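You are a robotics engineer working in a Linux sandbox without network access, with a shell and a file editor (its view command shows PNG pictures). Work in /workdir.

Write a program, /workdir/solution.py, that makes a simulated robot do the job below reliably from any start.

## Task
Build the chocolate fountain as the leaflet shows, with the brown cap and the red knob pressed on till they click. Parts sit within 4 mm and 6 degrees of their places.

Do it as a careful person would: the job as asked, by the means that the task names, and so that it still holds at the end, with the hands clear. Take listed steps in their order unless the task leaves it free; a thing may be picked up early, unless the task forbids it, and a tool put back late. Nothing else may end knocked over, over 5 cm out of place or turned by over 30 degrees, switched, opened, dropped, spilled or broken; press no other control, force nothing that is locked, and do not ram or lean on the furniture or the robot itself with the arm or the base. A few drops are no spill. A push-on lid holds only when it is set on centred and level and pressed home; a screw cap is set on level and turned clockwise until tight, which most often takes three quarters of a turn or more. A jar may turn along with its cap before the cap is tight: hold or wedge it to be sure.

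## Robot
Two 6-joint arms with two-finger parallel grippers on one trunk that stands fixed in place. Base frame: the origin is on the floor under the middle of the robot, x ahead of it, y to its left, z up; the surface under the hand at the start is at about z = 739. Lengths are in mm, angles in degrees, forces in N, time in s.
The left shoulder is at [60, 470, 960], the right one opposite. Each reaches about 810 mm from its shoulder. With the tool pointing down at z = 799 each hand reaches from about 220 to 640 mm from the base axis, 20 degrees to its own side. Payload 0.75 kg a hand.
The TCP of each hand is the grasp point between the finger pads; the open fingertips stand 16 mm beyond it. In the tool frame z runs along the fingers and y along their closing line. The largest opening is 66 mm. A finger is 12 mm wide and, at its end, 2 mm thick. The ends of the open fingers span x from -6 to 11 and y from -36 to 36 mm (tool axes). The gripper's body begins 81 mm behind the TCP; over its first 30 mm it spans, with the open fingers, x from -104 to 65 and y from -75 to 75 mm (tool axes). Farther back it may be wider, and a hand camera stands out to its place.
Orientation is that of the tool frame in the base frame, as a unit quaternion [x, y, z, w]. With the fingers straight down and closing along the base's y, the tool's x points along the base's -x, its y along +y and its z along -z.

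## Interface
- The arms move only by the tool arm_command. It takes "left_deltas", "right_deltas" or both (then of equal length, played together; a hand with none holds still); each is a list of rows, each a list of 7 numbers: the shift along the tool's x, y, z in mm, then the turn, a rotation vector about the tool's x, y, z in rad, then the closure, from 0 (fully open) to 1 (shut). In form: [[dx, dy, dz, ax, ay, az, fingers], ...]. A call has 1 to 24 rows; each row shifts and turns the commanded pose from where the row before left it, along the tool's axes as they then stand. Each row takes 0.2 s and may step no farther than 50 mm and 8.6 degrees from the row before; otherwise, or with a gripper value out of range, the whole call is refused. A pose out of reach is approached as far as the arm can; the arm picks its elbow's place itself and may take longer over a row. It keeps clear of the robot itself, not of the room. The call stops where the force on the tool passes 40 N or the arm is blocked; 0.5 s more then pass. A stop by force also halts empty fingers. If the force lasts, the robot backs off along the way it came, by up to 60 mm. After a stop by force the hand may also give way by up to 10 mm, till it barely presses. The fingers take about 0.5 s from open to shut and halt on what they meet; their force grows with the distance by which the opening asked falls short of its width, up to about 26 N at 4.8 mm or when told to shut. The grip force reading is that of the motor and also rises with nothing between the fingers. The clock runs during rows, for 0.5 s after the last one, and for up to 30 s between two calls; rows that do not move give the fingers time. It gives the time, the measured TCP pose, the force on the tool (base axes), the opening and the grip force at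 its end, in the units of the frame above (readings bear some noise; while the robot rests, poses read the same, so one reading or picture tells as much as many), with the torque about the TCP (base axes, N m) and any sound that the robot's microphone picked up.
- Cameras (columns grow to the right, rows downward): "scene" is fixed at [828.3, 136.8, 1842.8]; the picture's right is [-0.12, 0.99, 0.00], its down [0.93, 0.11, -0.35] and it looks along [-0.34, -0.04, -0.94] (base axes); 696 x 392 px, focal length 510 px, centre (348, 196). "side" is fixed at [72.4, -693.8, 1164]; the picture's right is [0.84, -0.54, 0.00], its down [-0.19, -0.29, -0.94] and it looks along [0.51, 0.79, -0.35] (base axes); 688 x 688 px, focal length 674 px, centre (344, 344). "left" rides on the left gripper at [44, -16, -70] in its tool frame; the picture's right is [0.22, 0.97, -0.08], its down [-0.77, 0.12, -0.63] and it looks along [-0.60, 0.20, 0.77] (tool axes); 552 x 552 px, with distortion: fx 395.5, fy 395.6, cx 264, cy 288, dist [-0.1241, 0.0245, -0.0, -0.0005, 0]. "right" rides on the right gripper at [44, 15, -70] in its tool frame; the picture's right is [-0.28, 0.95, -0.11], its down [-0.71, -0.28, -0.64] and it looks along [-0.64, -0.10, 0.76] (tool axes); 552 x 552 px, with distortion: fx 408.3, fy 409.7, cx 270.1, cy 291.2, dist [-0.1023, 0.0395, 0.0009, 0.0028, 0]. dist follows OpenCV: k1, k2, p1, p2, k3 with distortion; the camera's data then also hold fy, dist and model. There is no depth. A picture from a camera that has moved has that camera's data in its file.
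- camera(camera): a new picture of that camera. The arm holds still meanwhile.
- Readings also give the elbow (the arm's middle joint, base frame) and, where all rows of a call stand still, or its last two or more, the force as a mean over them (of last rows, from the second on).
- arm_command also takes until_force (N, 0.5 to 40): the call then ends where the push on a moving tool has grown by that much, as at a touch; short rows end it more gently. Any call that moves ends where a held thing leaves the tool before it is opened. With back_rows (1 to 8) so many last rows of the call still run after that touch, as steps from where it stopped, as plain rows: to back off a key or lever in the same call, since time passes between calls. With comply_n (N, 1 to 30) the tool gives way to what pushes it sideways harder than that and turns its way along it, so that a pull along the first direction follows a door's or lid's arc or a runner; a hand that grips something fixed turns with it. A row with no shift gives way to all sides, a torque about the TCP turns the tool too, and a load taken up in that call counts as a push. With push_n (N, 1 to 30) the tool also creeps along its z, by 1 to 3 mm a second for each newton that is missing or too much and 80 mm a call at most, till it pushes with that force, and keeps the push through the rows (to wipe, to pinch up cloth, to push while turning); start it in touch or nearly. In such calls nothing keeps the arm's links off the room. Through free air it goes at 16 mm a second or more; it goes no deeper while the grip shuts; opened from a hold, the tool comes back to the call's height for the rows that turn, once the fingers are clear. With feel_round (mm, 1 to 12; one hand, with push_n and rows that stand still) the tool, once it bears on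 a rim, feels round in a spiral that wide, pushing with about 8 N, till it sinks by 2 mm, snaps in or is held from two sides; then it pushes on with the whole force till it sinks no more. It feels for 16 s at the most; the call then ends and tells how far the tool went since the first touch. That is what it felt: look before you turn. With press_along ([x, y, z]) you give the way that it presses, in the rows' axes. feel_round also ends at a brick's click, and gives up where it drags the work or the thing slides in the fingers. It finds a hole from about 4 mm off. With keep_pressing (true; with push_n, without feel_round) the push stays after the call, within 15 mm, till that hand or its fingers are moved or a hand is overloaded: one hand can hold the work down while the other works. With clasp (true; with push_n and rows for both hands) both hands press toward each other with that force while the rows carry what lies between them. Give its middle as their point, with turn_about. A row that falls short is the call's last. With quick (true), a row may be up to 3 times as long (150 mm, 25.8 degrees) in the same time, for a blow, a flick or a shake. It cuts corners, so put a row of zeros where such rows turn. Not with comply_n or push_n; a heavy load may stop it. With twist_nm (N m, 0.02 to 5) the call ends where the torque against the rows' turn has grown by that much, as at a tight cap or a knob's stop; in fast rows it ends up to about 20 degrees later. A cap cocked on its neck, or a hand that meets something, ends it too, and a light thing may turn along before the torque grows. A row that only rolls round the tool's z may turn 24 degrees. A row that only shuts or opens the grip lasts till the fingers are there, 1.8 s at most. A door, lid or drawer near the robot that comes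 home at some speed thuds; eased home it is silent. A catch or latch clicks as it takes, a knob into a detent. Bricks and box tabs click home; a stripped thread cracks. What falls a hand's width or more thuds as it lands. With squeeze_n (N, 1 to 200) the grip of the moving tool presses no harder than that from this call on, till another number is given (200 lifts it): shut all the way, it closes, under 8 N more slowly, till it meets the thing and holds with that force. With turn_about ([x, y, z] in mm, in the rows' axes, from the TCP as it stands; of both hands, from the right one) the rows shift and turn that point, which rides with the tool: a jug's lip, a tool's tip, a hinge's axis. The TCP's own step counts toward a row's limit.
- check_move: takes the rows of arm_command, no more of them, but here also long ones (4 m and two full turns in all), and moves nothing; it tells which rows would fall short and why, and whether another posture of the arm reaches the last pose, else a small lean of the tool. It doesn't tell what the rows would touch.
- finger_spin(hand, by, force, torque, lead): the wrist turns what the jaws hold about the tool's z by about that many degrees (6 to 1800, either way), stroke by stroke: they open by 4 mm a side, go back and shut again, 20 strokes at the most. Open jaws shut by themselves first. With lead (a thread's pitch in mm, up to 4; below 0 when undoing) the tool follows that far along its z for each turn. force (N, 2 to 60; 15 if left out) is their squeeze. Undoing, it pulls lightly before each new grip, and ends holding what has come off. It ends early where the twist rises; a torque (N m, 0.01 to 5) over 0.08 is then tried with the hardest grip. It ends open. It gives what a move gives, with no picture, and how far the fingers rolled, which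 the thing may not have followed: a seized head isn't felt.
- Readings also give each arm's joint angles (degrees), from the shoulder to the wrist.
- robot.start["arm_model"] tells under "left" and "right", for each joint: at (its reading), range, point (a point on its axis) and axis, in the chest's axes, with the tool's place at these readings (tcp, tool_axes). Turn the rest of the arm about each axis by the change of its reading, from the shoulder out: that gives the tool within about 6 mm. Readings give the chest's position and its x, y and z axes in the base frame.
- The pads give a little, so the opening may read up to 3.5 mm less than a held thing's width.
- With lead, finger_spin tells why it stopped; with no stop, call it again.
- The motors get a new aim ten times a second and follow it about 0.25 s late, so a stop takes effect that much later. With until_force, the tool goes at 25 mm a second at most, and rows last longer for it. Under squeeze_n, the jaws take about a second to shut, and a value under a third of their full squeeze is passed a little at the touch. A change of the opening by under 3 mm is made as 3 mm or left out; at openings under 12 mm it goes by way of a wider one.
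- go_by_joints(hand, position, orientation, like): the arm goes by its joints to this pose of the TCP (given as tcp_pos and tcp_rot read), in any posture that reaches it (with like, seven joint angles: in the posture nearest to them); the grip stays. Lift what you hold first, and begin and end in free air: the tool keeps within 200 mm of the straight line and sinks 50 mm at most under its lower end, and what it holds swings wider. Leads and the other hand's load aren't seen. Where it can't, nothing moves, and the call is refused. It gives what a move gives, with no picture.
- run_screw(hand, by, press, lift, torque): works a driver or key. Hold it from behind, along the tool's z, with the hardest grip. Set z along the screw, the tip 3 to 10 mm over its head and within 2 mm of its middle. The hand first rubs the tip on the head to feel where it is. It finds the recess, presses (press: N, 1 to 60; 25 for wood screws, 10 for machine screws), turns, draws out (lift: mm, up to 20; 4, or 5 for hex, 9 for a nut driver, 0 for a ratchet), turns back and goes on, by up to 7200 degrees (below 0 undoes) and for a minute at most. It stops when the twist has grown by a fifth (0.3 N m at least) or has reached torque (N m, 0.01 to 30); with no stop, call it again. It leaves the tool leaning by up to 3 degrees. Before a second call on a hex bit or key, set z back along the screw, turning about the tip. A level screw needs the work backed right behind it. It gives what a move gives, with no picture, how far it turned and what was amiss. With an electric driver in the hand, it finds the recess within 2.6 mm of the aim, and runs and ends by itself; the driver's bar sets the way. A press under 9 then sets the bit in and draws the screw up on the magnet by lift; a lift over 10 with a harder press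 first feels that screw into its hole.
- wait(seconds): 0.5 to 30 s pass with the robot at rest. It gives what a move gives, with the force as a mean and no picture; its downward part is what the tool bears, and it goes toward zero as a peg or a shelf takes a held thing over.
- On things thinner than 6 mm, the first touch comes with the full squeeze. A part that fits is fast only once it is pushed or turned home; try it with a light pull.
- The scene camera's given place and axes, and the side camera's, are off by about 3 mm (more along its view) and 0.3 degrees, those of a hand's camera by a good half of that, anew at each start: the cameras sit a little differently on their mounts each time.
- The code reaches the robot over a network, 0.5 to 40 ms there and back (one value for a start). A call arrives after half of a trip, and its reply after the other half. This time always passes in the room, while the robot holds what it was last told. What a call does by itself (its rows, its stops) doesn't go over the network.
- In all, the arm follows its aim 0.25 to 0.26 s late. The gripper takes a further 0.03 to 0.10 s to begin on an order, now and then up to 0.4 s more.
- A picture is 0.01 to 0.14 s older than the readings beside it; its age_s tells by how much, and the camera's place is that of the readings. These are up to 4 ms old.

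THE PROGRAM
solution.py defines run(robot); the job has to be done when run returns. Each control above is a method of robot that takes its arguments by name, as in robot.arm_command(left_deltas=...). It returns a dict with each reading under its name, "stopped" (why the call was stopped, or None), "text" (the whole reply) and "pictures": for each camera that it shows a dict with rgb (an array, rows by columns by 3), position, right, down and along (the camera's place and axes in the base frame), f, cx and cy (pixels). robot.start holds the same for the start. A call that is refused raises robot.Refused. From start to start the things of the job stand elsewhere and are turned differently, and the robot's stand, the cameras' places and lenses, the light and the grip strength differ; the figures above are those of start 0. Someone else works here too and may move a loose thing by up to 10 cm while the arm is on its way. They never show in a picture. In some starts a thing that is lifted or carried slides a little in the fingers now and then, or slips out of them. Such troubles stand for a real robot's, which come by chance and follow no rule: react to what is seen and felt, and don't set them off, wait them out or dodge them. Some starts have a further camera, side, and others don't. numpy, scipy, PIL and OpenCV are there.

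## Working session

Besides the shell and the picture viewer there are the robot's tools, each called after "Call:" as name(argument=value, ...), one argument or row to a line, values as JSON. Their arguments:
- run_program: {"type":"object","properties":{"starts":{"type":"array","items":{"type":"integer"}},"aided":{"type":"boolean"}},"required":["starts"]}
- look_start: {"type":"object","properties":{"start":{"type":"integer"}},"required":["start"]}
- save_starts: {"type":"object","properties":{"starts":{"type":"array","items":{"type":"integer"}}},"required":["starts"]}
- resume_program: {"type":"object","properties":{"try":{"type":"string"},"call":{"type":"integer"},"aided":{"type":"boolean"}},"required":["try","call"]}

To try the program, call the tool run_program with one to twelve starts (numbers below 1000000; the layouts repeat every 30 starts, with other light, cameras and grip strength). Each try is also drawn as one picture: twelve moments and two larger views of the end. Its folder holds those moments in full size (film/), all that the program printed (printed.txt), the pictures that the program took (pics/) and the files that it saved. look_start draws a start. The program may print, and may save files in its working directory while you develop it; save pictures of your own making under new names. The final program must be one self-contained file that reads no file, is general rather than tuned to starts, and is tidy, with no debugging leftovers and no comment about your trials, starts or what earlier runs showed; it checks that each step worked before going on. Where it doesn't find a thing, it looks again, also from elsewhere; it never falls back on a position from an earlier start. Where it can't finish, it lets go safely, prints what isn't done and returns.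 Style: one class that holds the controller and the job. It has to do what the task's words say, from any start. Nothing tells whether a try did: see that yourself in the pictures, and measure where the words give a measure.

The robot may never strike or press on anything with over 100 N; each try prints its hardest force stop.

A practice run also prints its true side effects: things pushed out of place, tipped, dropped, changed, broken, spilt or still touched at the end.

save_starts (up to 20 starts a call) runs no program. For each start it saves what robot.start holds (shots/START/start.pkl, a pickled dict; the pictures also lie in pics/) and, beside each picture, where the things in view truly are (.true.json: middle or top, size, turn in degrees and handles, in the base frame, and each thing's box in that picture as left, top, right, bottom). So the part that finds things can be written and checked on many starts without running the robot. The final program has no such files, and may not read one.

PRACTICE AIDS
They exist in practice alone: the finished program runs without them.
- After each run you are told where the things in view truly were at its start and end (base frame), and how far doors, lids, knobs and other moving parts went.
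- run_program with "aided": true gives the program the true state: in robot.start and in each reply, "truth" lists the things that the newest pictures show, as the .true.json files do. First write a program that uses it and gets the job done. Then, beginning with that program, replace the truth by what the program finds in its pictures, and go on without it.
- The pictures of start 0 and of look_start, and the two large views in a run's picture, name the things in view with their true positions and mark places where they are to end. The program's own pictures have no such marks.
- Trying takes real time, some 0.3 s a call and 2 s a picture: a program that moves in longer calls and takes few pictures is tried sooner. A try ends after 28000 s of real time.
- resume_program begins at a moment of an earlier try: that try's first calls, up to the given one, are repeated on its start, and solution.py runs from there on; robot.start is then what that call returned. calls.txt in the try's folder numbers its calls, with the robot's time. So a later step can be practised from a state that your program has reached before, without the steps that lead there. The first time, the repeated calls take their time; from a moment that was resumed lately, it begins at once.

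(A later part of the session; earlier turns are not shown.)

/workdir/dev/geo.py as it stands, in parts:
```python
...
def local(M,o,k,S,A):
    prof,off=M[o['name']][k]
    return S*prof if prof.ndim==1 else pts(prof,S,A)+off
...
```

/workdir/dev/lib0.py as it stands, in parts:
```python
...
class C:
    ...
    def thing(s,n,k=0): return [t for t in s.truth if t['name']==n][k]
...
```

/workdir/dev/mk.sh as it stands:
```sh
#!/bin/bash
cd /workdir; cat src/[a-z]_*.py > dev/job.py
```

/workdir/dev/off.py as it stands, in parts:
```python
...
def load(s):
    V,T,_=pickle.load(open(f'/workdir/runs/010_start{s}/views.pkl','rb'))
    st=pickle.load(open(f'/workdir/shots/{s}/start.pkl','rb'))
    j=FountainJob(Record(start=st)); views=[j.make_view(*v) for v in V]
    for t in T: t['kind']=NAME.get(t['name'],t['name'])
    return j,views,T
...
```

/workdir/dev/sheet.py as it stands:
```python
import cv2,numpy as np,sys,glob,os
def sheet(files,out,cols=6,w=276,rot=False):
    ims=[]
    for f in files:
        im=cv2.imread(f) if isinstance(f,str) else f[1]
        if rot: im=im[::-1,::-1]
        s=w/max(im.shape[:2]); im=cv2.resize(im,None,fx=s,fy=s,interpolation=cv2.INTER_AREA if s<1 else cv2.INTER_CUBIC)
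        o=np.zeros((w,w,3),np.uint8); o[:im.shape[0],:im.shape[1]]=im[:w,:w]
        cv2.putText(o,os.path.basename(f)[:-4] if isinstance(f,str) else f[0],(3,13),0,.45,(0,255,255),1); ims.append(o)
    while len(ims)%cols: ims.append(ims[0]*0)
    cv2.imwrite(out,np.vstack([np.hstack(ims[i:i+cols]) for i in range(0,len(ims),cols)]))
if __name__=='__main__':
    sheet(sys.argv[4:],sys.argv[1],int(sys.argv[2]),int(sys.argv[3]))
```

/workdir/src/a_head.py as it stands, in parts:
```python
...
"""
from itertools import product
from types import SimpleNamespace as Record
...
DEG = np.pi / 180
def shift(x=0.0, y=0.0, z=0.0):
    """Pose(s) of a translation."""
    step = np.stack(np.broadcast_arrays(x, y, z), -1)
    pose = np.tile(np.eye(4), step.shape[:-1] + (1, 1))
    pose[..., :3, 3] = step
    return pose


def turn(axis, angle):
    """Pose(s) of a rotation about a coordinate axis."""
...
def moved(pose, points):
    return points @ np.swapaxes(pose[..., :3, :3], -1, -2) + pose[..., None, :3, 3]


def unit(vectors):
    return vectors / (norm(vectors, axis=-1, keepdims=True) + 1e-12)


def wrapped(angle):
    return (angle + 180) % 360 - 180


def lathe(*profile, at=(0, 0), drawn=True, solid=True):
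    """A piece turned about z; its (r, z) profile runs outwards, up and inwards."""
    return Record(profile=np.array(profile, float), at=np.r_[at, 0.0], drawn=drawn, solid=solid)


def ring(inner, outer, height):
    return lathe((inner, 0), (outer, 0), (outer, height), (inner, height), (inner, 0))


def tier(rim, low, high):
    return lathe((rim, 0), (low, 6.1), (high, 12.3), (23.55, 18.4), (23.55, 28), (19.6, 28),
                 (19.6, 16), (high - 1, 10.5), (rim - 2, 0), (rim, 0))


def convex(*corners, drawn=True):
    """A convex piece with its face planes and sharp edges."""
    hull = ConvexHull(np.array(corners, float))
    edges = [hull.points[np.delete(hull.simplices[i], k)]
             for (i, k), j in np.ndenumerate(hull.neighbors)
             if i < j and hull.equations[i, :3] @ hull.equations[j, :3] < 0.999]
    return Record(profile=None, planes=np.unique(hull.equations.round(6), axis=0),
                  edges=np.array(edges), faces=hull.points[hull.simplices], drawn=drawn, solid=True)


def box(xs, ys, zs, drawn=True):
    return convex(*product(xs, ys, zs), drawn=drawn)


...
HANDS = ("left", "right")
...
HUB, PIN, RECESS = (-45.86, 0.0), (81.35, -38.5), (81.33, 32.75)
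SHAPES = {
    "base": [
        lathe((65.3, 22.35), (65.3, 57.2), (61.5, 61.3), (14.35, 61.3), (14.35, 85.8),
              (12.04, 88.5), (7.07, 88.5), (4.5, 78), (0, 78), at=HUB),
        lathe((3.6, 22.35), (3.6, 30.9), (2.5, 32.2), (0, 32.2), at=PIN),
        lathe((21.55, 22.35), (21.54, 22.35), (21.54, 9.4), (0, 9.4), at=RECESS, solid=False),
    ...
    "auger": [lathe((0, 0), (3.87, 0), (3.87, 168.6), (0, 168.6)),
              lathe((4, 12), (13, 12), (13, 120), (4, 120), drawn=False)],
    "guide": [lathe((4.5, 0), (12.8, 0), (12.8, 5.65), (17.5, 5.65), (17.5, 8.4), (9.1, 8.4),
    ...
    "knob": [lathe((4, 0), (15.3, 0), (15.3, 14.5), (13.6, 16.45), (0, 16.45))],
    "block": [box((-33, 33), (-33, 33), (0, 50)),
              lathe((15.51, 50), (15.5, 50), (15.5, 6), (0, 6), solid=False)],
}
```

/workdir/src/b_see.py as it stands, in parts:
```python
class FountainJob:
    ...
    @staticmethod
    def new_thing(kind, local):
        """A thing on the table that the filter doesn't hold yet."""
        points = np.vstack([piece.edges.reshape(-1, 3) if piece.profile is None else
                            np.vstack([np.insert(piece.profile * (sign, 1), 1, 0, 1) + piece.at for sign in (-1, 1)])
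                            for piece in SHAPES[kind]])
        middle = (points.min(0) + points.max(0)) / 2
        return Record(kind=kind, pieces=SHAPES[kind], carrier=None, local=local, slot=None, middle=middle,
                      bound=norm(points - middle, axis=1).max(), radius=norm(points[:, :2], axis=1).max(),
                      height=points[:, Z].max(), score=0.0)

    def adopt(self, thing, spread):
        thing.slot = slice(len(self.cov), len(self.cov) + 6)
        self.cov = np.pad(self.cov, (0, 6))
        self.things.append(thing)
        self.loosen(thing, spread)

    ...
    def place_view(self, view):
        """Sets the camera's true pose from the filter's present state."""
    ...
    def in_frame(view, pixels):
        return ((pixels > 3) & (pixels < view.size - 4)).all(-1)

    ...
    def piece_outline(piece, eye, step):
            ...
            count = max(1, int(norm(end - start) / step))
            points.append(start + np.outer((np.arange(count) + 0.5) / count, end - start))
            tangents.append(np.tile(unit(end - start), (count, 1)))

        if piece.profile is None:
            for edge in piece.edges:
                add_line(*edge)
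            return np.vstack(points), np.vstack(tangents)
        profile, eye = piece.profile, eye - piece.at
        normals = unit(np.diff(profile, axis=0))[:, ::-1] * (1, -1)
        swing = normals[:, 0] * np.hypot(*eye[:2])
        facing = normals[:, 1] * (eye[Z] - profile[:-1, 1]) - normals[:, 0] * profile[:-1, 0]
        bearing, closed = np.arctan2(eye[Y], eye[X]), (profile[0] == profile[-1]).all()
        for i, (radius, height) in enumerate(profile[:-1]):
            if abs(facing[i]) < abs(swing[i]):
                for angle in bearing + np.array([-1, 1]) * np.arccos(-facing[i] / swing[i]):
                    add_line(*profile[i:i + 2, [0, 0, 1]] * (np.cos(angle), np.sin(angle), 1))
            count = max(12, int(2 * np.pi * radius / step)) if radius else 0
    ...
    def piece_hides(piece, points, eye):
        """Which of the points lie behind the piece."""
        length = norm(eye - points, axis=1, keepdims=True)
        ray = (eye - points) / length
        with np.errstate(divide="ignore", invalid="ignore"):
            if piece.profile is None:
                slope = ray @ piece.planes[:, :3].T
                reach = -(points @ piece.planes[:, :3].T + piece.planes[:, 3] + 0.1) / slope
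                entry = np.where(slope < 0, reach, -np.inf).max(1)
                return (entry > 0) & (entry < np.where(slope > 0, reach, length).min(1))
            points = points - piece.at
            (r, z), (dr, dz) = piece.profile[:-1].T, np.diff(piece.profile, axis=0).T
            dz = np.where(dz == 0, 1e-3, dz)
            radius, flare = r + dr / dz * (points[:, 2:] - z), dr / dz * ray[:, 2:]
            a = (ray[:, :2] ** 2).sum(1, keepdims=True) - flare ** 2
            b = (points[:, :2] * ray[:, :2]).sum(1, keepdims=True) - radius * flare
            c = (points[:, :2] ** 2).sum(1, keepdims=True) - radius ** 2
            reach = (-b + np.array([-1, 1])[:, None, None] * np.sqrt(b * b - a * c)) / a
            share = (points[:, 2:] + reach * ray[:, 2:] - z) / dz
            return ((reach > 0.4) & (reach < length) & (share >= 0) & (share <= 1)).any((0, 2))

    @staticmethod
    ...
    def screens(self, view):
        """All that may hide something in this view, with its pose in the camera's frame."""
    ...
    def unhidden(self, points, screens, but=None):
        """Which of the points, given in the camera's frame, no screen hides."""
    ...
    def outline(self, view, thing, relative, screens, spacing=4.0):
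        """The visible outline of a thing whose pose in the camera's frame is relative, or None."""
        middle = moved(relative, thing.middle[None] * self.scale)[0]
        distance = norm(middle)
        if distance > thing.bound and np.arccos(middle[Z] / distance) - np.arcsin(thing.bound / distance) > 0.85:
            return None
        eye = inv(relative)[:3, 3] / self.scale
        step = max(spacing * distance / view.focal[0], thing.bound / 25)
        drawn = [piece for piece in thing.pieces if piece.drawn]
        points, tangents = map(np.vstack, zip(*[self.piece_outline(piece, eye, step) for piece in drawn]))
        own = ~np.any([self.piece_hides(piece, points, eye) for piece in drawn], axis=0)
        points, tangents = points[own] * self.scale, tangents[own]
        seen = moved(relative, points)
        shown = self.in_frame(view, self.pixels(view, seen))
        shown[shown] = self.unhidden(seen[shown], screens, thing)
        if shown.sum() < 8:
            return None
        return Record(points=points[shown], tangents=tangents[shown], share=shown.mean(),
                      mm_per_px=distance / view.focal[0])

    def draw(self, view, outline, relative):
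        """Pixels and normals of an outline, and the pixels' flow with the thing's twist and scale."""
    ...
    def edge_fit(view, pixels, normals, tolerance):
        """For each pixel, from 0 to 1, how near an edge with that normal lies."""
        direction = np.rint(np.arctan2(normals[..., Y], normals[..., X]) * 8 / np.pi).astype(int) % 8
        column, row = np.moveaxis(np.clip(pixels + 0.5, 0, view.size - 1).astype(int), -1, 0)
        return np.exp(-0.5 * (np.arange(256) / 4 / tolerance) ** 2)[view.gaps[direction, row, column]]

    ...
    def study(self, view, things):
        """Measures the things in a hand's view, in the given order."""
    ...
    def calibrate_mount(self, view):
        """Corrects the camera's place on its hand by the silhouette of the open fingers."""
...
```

View /workdir/tmp/a.png

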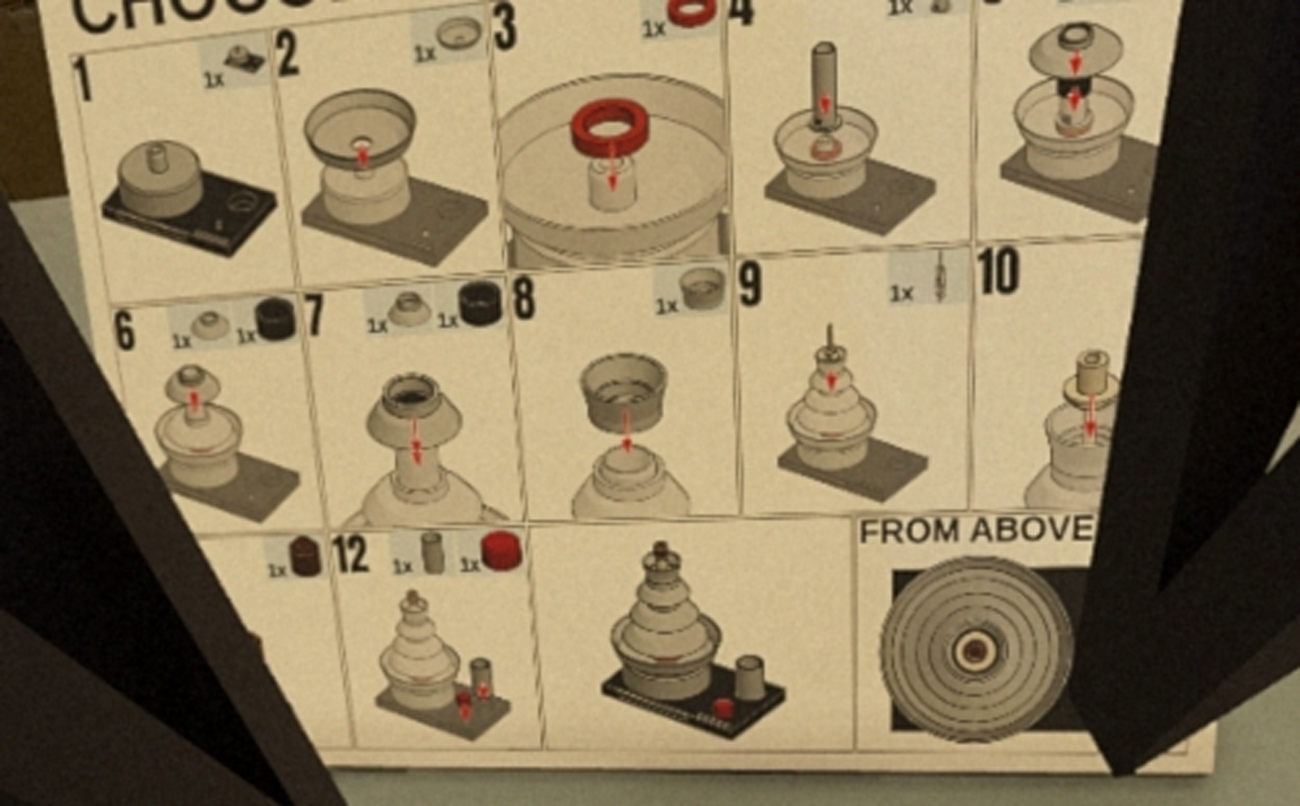

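```bash
cd /workdir && python3 - <<'EOF'
p='src/a_head.py'; s=open(p).read()
a=s.index('def lathe('); b=s.index('def ring(')
s=s[:a]+'''def lathe(*profile, at=(0, 0), solid=True, pitch=0):
    """A piece turned about z; its (r, z) profile runs outwards, up and inwards.

    One that isn't solid is a hole; one with a pitch is a screw's flight within that profile.
    """
    return Record(profile=np.array(profile, float), at=np.r_[at, 0.0], solid=solid, pitch=pitch, field=None)


'''+s[b:]
s=s.replace('def convex(*corners, drawn=True):','def convex(*corners):').replace(', drawn=drawn, solid=True)',', solid=True)').replace('def box(xs, ys, zs, drawn=True):','def box(xs, ys, zs):').replace('zs), drawn=drawn)','zs))')
s=s.replace('lathe((4, 12), (13, 12), (13, 120), (4, 120), drawn=False)','lathe((0, 14), (13.1, 14), (13.1, 121), (0, 121), pitch=18.0)')
s=s.replace('''box((-33, 33), (-33, 33), (0, 50)),
              lathe((15.51, 50), (15.5, 50), (15.5, 6), (0, 6), solid=False)]''','''box((-33.7, 33.7), (-33.7, 33.7), (0, 57.1)),
              lathe((14.31, 57.1), (14.3, 57.1), (14.3, 6), (0, 6), solid=False)]''')
s=s.replace('(19.6, 16), (high - 1, 10.5), (rim - 2, 0), (rim, 0))','(19.6, 14.4), (23.55, 14.4))')
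open(p,'w').write(s)
p='src/b_see.py'; s=open(p).read()
s=s.replace('''        profile, eye = piece.profile, eye - piece.at
''','''        if piece.pitch:
            (radius, low), (_, high), rise = *piece.profile[1:3], piece.pitch / (2 * np.pi)
            angles = np.arange(low / rise, high / rise, step / radius)
            cos, sin = radius * np.cos(angles), radius * np.sin(angles)
            return np.c_[cos, sin, rise * angles], unit(np.c_[-sin, cos, rise + 0 * angles])
        profile, eye = piece.profile, eye - piece.at
''')
s=s.replace('''            return ((reach > 0.4) & (reach < length) & (share >= 0) & (share <= 1)).any((0, 2))
''','''            crossed = (share >= 0) & (share <= 1)
            hidden = (crossed & (reach > 0.4) & (reach < length)).any((0, 2))
        if piece.pitch:
            ends = np.maximum([np.where(crossed, reach, 1e3).min((0, 2)), np.where(crossed, reach, 0).max((0, 2))], 0.4)
            x, y, z = np.moveaxis(points + ends[..., None] * ray, -1, 0)
            winding = np.floor(z / piece.pitch - np.unwrap(np.arctan2(y, x), axis=0) / (2 * np.pi))
            hidden &= winding[0] != winding[1]
        return hidden
''')
s=s.replace('''        drawn = [piece for piece in thing.pieces if piece.drawn]
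''','').replace('for piece in drawn]','for piece in thing.pieces]')
s=s.replace('def new_thing(kind, local):','def new_thing(kind, local, pieces=None):').replace('''hold yet."""
''','''hold yet."""
        pieces = pieces or SHAPES[kind]
''').replace('for piece in SHAPES[kind]])','for piece in pieces])').replace('pieces=SHAPES[kind],','pieces=pieces,')
open(p,'w').write(s)
EOF
cat > src/c_find.py <<'EOF'

    # ------------------------------------------------------------ finding things

    def prepare(self, views):
        """Lays each view's edges out on level planes, and notes which cells of the table it shows."""
        cells = np.stack(np.meshgrid(*(np.arange(5, 2 * n, 10) for n in GRID_SHAPE), [20], indexing="ij"), -1)
        cells = cells[:, :, 0] + np.r_[GRID_CORNER, self.table]
        for view in views:
            self.place_view(view)
            view.screens = self.screens(view)
            along = np.c_[-np.sin(view.edge_angles), np.cos(view.edge_angles)]
            rays, beside = self.rays(view, view.edge_pixels), self.rays(view, view.edge_pixels + along)
            fingers = [screen for screen in view.screens if screen.thing is None]
            kept = (unit(rays)[:, Z] < -0.3) & self.unhidden(rays @ view.pose[:3, :3] * 130, fingers)
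            view.slopes = rays[kept, :2] / -rays[kept, 2:]
            view.steps = beside[kept, :2] / -beside[kept, 2:] - view.slopes
            view.weights = norm(view.steps, axis=1) * np.minimum(1, view.edge_strength[kept] / (5 * view.grain))
            seen = moved(inv(view.pose), cells.reshape(-1, 3))
            shown = self.in_frame(view, self.pixels(view, seen))
            shown[shown] = self.unhidden(seen[shown], view.screens)
            view.cover = shown.reshape(cells.shape[:2]).astype(np.float32)

    def propose(self, kind, views, count, blur=1.0):
        """Places on the table that the edges' votes for the thing's circles favour."""
        votes = np.zeros(np.prod(GRID_SHAPE))
        for view, (radius, height) in product(views, np.array(LOOKS[kind].circles) * self.scale):
            drop = view.pose[Z, 3] - self.table - height
            for sign in (-1, 1):
                centres = view.pose[:2, 3] + view.slopes * drop + unit(view.steps)[:, ::-1] * (sign, -sign) * radius
                cells = np.rint((centres - GRID_CORNER) / 2).astype(int)
                inside = ((cells >= 0) & (cells < GRID_SHAPE)).all(1)
                np.add.at(votes, np.ravel_multi_index(cells[inside].T, GRID_SHAPE),
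                          view.weights[inside] * drop / radius)
        cover = cv2.resize(sum(view.cover for view in views), GRID_SHAPE[::-1])
        votes = votes.reshape(GRID_SHAPE)
        votes = (cv2.GaussianBlur(votes, (0, 0), blur) - cv2.GaussianBlur(votes, (0, 0), 4 * blur))
        votes *= (cover > 0.3) / (cover + 1.5)
        peaks = np.argwhere((votes == cv2.dilate(votes, np.ones((7, 7)))) & (votes > 0))
        places = peaks[np.argsort(-votes[tuple(peaks.T)])] * 2.0 + GRID_CORNER
        return places[:count]

    def fit_on_table(self, thing, views, reach=4.0, tolerance=1.2):
        """Slides a thing to where its outline fits all views best, and scores it."""
        slides = np.array(list(product(np.linspace(-reach, reach, 9), repeat=2)))
        pose = self.pose(thing)
        total, weight = np.full(len(slides), 0.1), 0.5
        for view in views:
            relative = inv(view.pose) @ pose
            outline = self.outline(view, thing, relative, view.screens)
            if outline:
                pixels, normals, flow = self.draw(view, outline, relative)
                flows = np.moveaxis(flow[..., :3] @ (slides @ pose[:2, :3]).T, -1, 0)
                total += outline.share * self.edge_fit(view, pixels + flows, normals, tolerance).mean(1)
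                weight += outline.share
        thing.local = shift(*slides[total.argmax()]) @ thing.local
        thing.score = total.max() / weight
        return thing.score

    def colour(self, thing, views):
        """Brightness and redness of a thing against the table round it."""
        profile = thing.pieces[0].profile
        spots = np.array([(26, thing.height)]) if profile is None else (profile[1:] + profile[:-1]) / 2
        circle = turn(Z, np.arange(0, 360, 15))
        ratios = []
        for view in views:
            relative = inv(view.pose) @ self.pose(thing)
            own = moved(circle, np.insert(spots, 1, 0, 1)).reshape(-1, 3)
            own = own[~self.piece_hides(thing.pieces[0], own, inv(relative)[:3, 3] / self.scale)]
            middle = moved(self.pose(thing), thing.middle[None])[0]
            around = circle[:, :3, X] * (thing.bound + 12) + (*middle[:2], self.table)
            colours = []
            for seen in (moved(relative, own * self.scale), moved(inv(view.pose), around)):
                pixels = self.pixels(view, seen)
                column, row = np.rint(pixels[self.in_frame(view, pixels) & self.unhidden(seen, view.screens)]).T
                if len(row) > 10:
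                    colours.append(np.median(view.rgb[row.astype(int), column.astype(int)], axis=0) + 4.0)
            if len(colours) == 2:
                ratios.append(colours[0] / colours[1])
        if not ratios:
            return np.full(2, np.nan)
        red, green, blue = np.median(ratios, axis=0)
        return np.array([(red + green + blue) / 3, 2 * red / (green + blue)])

    def candidates(self, kind, views, count=10):
        """Upright things of this kind that the views may show, with their scores."""
        looks, found = LOOKS[kind], []
        for place in self.propose(kind, views, count, 2.0 if looks.yaws else 1.0):
            things = [self.new_thing(kind, shift(*place) @ turn(Z, yaw) @ shift(*-np.array(looks.centre)))
                      for yaw in looks.yaws or [0]]
            found.append(max(things, key=lambda thing: self.fit_on_table(thing, views, 6.0, 2.5)))
            self.fit_on_table(found[-1], views, 2.0, 2.5 if looks.yaws else 1.2)
        return found

    def find_leaflet(self, views):
        """The leaflet with its stand, as a wedge behind the plane that its print lies in; or None."""
        sift, features, points = cv2.SIFT_create(800), [], [np.empty((0, 3))]
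        for view in views:
            keys, codes = sift.detectAndCompute(cv2.cvtColor(view.rgb, cv2.COLOR_RGB2GRAY), None)
            if len(keys) > 10:
                features.append((view.pose[:3, 3], unit(self.rays(view, np.array([key.pt for key in keys]))), codes))
        for (eye, rays, codes), (other_eye, other_rays, other_codes) in combinations(features, 2):
            baseline = other_eye - eye
            if 60 < norm(baseline) < 330:
                pairs = [(best.queryIdx, best.trainIdx) for best, second in
                         cv2.BFMatcher().knnMatch(codes, other_codes, k=2) if best.distance < 0.8 * second.distance]
                first, second = np.array(pairs, int).reshape(-1, 2).T
                across = np.cross(rays[first], other_rays[second])
                depth = (np.cross(baseline, other_rays[second]) * across).sum(1) / (across ** 2).sum(1)
                met = (np.abs(unit(across) @ baseline) < 2) & (depth > 100) & (depth < 800)
                points.append((eye - (0, 0, self.table) + depth[:, None] * rays[first])[met])
        points = np.vstack(points)
        points = points[points[:, Z] > 15]
        if len(points) < 150:
            return None
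        triples = points[np.random.default_rng(0).integers(len(points), size=(3, 400))]
        normals = unit(np.cross(triples[1] - triples[0], triples[2] - triples[0]))
        on_plane = (np.abs(points @ normals.T - (triples[0] * normals).sum(1)) < 3) & (np.abs(normals[:, X]) > 0.5)
        points = points[on_plane[:, on_plane.sum(0).argmax()]]
        if len(points) < 100:
            return None
        normal = np.linalg.svd(points - points.mean(0), full_matrices=False)[2][2]
        frame = turn(Z, np.arctan(normal[Y] / normal[X]) / DEG)
        slope = np.tan(np.arcsin(abs(normal[Z])))
        x, y, z = moved(inv(frame), points).T
        right, left = np.percentile(y[(np.abs(y - y[:, None]) < 15).sum(1) > 8], (0.3, 99.7)) + (-22, 28)
        sides, height = (right - left, 0), max(0.68 * (left - right), np.percentile(z, 99) + 30)
        wedge = convex(*product((0, 300), sides, (0,)), *product((slope * height, 220), sides, (height,)))
        return self.new_thing("leaflet", frame @ shift(np.median(x - slope * z), left), [wedge])
EOF
sed -i 's/^from itertools import product/from itertools import combinations, product/' src/a_head.py
cat >> src/a_head.py <<'EOF'


def looks(*circles, bright=(0, 9), red=(0, 9), yaws=(), centre=(0, 0)):
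    """What gives a thing away: its level circles (r, z) and its colour against the table's."""
    return Record(circles=circles, colour=np.array([bright, red]), yaws=yaws, centre=centre)


GRID_CORNER, GRID_SHAPE = np.array([150.0, -700.0]), (390, 740)
LOOKS = {
    "base": looks((65.3, 57.2), (61.5, 61.3), (13, 87), yaws=range(0, 360, 5), centre=HUB),
    "block": looks((33.7, 57.1), (14.3, 57.1), (13, 70), (13, 90), (13, 105), (13, 120), yaws=range(0, 90, 6)),
    "basin": looks((82.6, 32.8), (79.6, 32.8), (15.13, 3.8)),
    "large tier": looks((63.3, 0), (23.55, 28), (19.6, 28)),
    "medium tier": looks((50.8, 0), (23.55, 28), (19.6, 28)),
    "small tier": looks((39.3, 0), (23.55, 28), (19.6, 28)),
    "tube": looks((25.9, 4.8), (17.9, 131), (15, 131)),
    "cup": looks((20, 0), (20, 67.4), (17, 67.4)),
    "seal": looks((24.06, 9.7), (15.1, 9.7), (24.06, 0)),
    "knob": looks((15.3, 0), (15.3, 14.5), (13.6, 16.45)),
    "long spacer": looks((23.5, 32.8), (19, 32.8), (23.5, 0)),
    "short spacer": looks((23.5, 24.05), (19, 24.05), (23.5, 0)),
    "guide": looks((17.5, 8.4), (9.1, 28.9), (4.5, 28.9)),
    "cap": looks((10.45, 0), (10.45, 15.9), (6.75, 20.25)),
    "crown": looks((27.9, 25), (24.9, 25), (19.2, 9.9), (23.8, 0)),
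}
EOF
dev/mk.sh; cat > dev/t5.py <<'EOF'
from off import *
R={}
for s in map(int,sys.argv[2:]):
    j,views,T=load(s); H=[v for v in views if v.camera in HANDS]; t0=time.time()
    for v in H[::3]: j.calibrate_mount(v)
    j.prepare(views[:1]); c=sorted(j.candidates('base',views[:1],5),key=lambda t:-t.score); b=c[0]
    print(s,'base',[round(t.score,2).item() for t in c],b.local[:2,3]-T[0]['centre'][:2],wrapped(np.degrees(np.arctan2(b.local[1,0],b.local[0,0]))-T[0]['yaw']).round(),round(time.time()-t0,1))
    j.adopt(b,(6,0,0,3))
    for v in H: j.study(v,[b])
    j.prepare(H)
    for k in list(LOOKS)[1:]:
        P=np.array([t['centre'][:2] for t in T if t['kind']==k.replace('block','auger')]); c=j.candidates(k,H)
        R.setdefault(k,[]).append([(s,i,norm(P-t.local[:2,3],axis=1).min(),t.score,*j.colour(t,H),min(T,key=lambda x:norm(x['centre'][:2]-t.local[:2,3]))['kind'] if min(norm(x['centre'][:2]-t.local[:2,3]) for x in T)<25 else '-') for i,t in enumerate(c)])
    print(round(time.time()-t0,1))
pickle.dump(R,open(sys.argv[1],'wb'))
EOF
export OMP_NUM_THREADS=1; python3 dev/t5.py tmp/r1.pkl 0 1 2 5 9 > tmp/o1 2>&1 & python3 dev/t5.py tmp/r2.pkl 12 16 21 26 28; wait; cat tmp/o1; python3 - <<'EOF'
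import pickle,numpy as np
A,B=[pickle.load(open(f'/workdir/tmp/r{i}.pkl','rb')) for i in(1,2)]
for k in A:
    L=A[k]+B[k]; t=[c for l in L for c in l if c[2]<9]; f=sorted([c for l in L for c in l if c[2]>=9],key=lambda c:-c[3])
    print(k,len(t),'rank',max(c[1] for c in t),'score',np.round(sorted(c[3] for c in t),2)[[0,1,-1]],'col',np.round(np.percentile([c[4:6] for c in t],[0,100],axis=0).T,2).tolist(),'F',[('%.2f %s %.1f %.1f'%(c[3],c[6],c[4],c[5])) for c in f[:3]+[c for c in f if c[6]=='-'][:2]])
EOF
```

```text
12 base [0.7, 0.41, 0.36, 0.35, 0.32] [-11.    14.64] 1.0 1.4
11.4
16 base [0.69, 0.48, 0.44, 0.31, 0.27] [ 7.5  -8.69] -1.0 1.4
11.5
21 base [0.7, 0.53, 0.42, 0.4, 0.32] [ 0.07 -4.3 ] -0.0 1.4
12.5
26 base [0.66, 0.47, 0.27, 0.26, 0.24] [7.57 0.72] 2.0 1.3
11.4
28 base [0.68, 0.56, 0.5, 0.43, 0.33] [-11.13   3.2 ] 2.0 1.2
11.3
0 base [0.65, 0.52, 0.4, 0.32, 0.3] [-3.04 -1.16] -3.0 1.4
12.0
1 base [0.7, 0.47, 0.46, 0.34, 0.33] [2.38 4.06] -1.0 1.3
11.1
2 base [0.7, 0.5, 0.4, 0.39, 0.32] [ 8.14 -1.  ] 0.0 1.3
11.8
5 base [0.65, 0.54, 0.48, 0.43, 0.36] [3.46 1.34] -0.0 1.2
11.2
9 base [0.67, 0.52, 0.45, 0.37, 0.35] [ 6.04 -7.16] 0.0 1.2
12.5
block 6 rank 7 score [0.65 0.68 0.73] col [[1.05, 1.37], [1.22, 1.4]] F ['0.68 auger 1.1 1.3', '0.39 large tier 0.7 1.0', '0.37 large tier 1.2 0.9', '0.35 - 0.8 1.0', '0.34 - 1.1 0.9']
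basin 10 rank 0 score [0.58 0.6  0.66] col [[0.65, 1.05], [0.99, 1.12]] F ['0.22 - nan nan', '0.22 - nan nan', '0.19 short spacer 1.4 0.8', '0.22 - nan nan', '0.22 - nan nan']
large tier 10 rank 1 score [0.58 0.59 0.66] col [[0.61, 0.78], [1.0, 1.15]] F ['0.40 medium tier 0.8 1.1', '0.34 small tier 0.8 1.0', '0.33 medium tier 0.8 1.1', '0.32 - 0.8 1.0', '0.31 - 0.4 1.0']
medium tier 10 rank 5 score [0.62 0.68 0.78] col [[0.6, 0.82], [1.0, 1.15]] F ['0.57 large tier 0.8 1.1', '0.54 large tier 0.9 1.0', '0.53 large tier 1.0 1.0', '0.39 - nan nan', '0.36 - 0.4 1.0']
small tier 9 rank 2 score [0.64 0.66 0.75] col [[0.57, 0.76], [0.99, 1.14]] F ['0.67 small tier 0.6 1.1', '0.62 medium tier 0.8 1.0', '0.59 large tier 0.9 1.0', '0.45 - 0.8 1.0', '0.42 - 0.6 1.1']
tube 9 rank 5 score [0.61 0.63 0.72] col [[0.57, 0.78], [0.97, 1.07]] F ['0.63 tube 0.6 1.0', '0.34 crown 0.7 1.1', '0.33 crown 0.6 1.1', '0.32 - 1.5 1.0', '0.31 - 0.8 1.0']
cup 9 rank 0 score [0.68 0.69 0.76] col [[0.76, 1.05], [0.97, 1.08]] F ['0.71 cup 0.7 1.0', '0.40 short spacer 0.5 1.0', '0.39 large tier 0.8 1.0', '0.34 - 0.5 1.1', '0.33 - 1.1 1.0']
seal 10 rank 0 score [0.68 0.68 0.82] col [[0.62, 0.83], [2.61, 3.16]] F ['0.57 short spacer 0.4 1.1', '0.53 short spacer 0.3 1.0', '0.52 short spacer 0.3 1.1', '0.34 - 1.1 1.0', '0.34 - 1.6 1.0']
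knob 10 rank 0 score [0.69 0.72 0.83] col [[0.53, 0.73], [2.2, 3.75]] F ['0.59 seal 0.8 1.3', '0.56 seal 0.7 1.3', '0.55 seal 0.8 1.2', '0.36 - nan nan', '0.36 - nan nan']
long spacer 9 rank 0 score [0.68 0.71 0.84] col [[0.28, 0.57], [1.0, 1.11]] F ['0.78 long spacer 0.3 1.1', '0.63 - 0.8 1.0', '0.62 short spacer 0.4 1.1', '0.63 - 0.8 1.0', '0.60 - 0.6 1.1']
short spacer 18 rank 2 score [0.56 0.65 0.82] col [[0.29, 0.51], [1.01, 1.1]] F ['0.68 short spacer 0.3 1.0', '0.68 short spacer 0.3 1.0', '0.60 long spacer 0.3 1.1', '0.55 - 0.7 1.1', '0.54 - 0.9 1.0']
guide 9 rank 0 score [0.61 0.65 0.82] col [[1.1, 1.59], [0.95, 1.07]] F ['0.74 guide 1.5 0.9', '0.45 - 0.7 1.1', '0.42 - 1.1 1.0', '0.45 - 0.7 1.1', '0.42 - 1.1 1.0']
cap 8 rank 0 score [0.64 0.66 0.78] col [[0.37, 0.54], [1.29, 2.05]] F ['0.65 cap 0.3 1.8', '0.61 cap 0.7 1.4', '0.50 guide 1.2 1.1', '0.40 - 0.4 1.0', '0.40 - 0.5 1.0']
crown 9 rank 2 score [0.52 0.64 0.71] col [[0.6, 0.76], [0.97, 1.05]] F ['0.65 crown 0.6 1.0', '0.55 - 1.0 1.0', '0.54 - 0.9 1.0', '0.55 - 1.0 1.0', '0.54 - 0.9 1.0']
```

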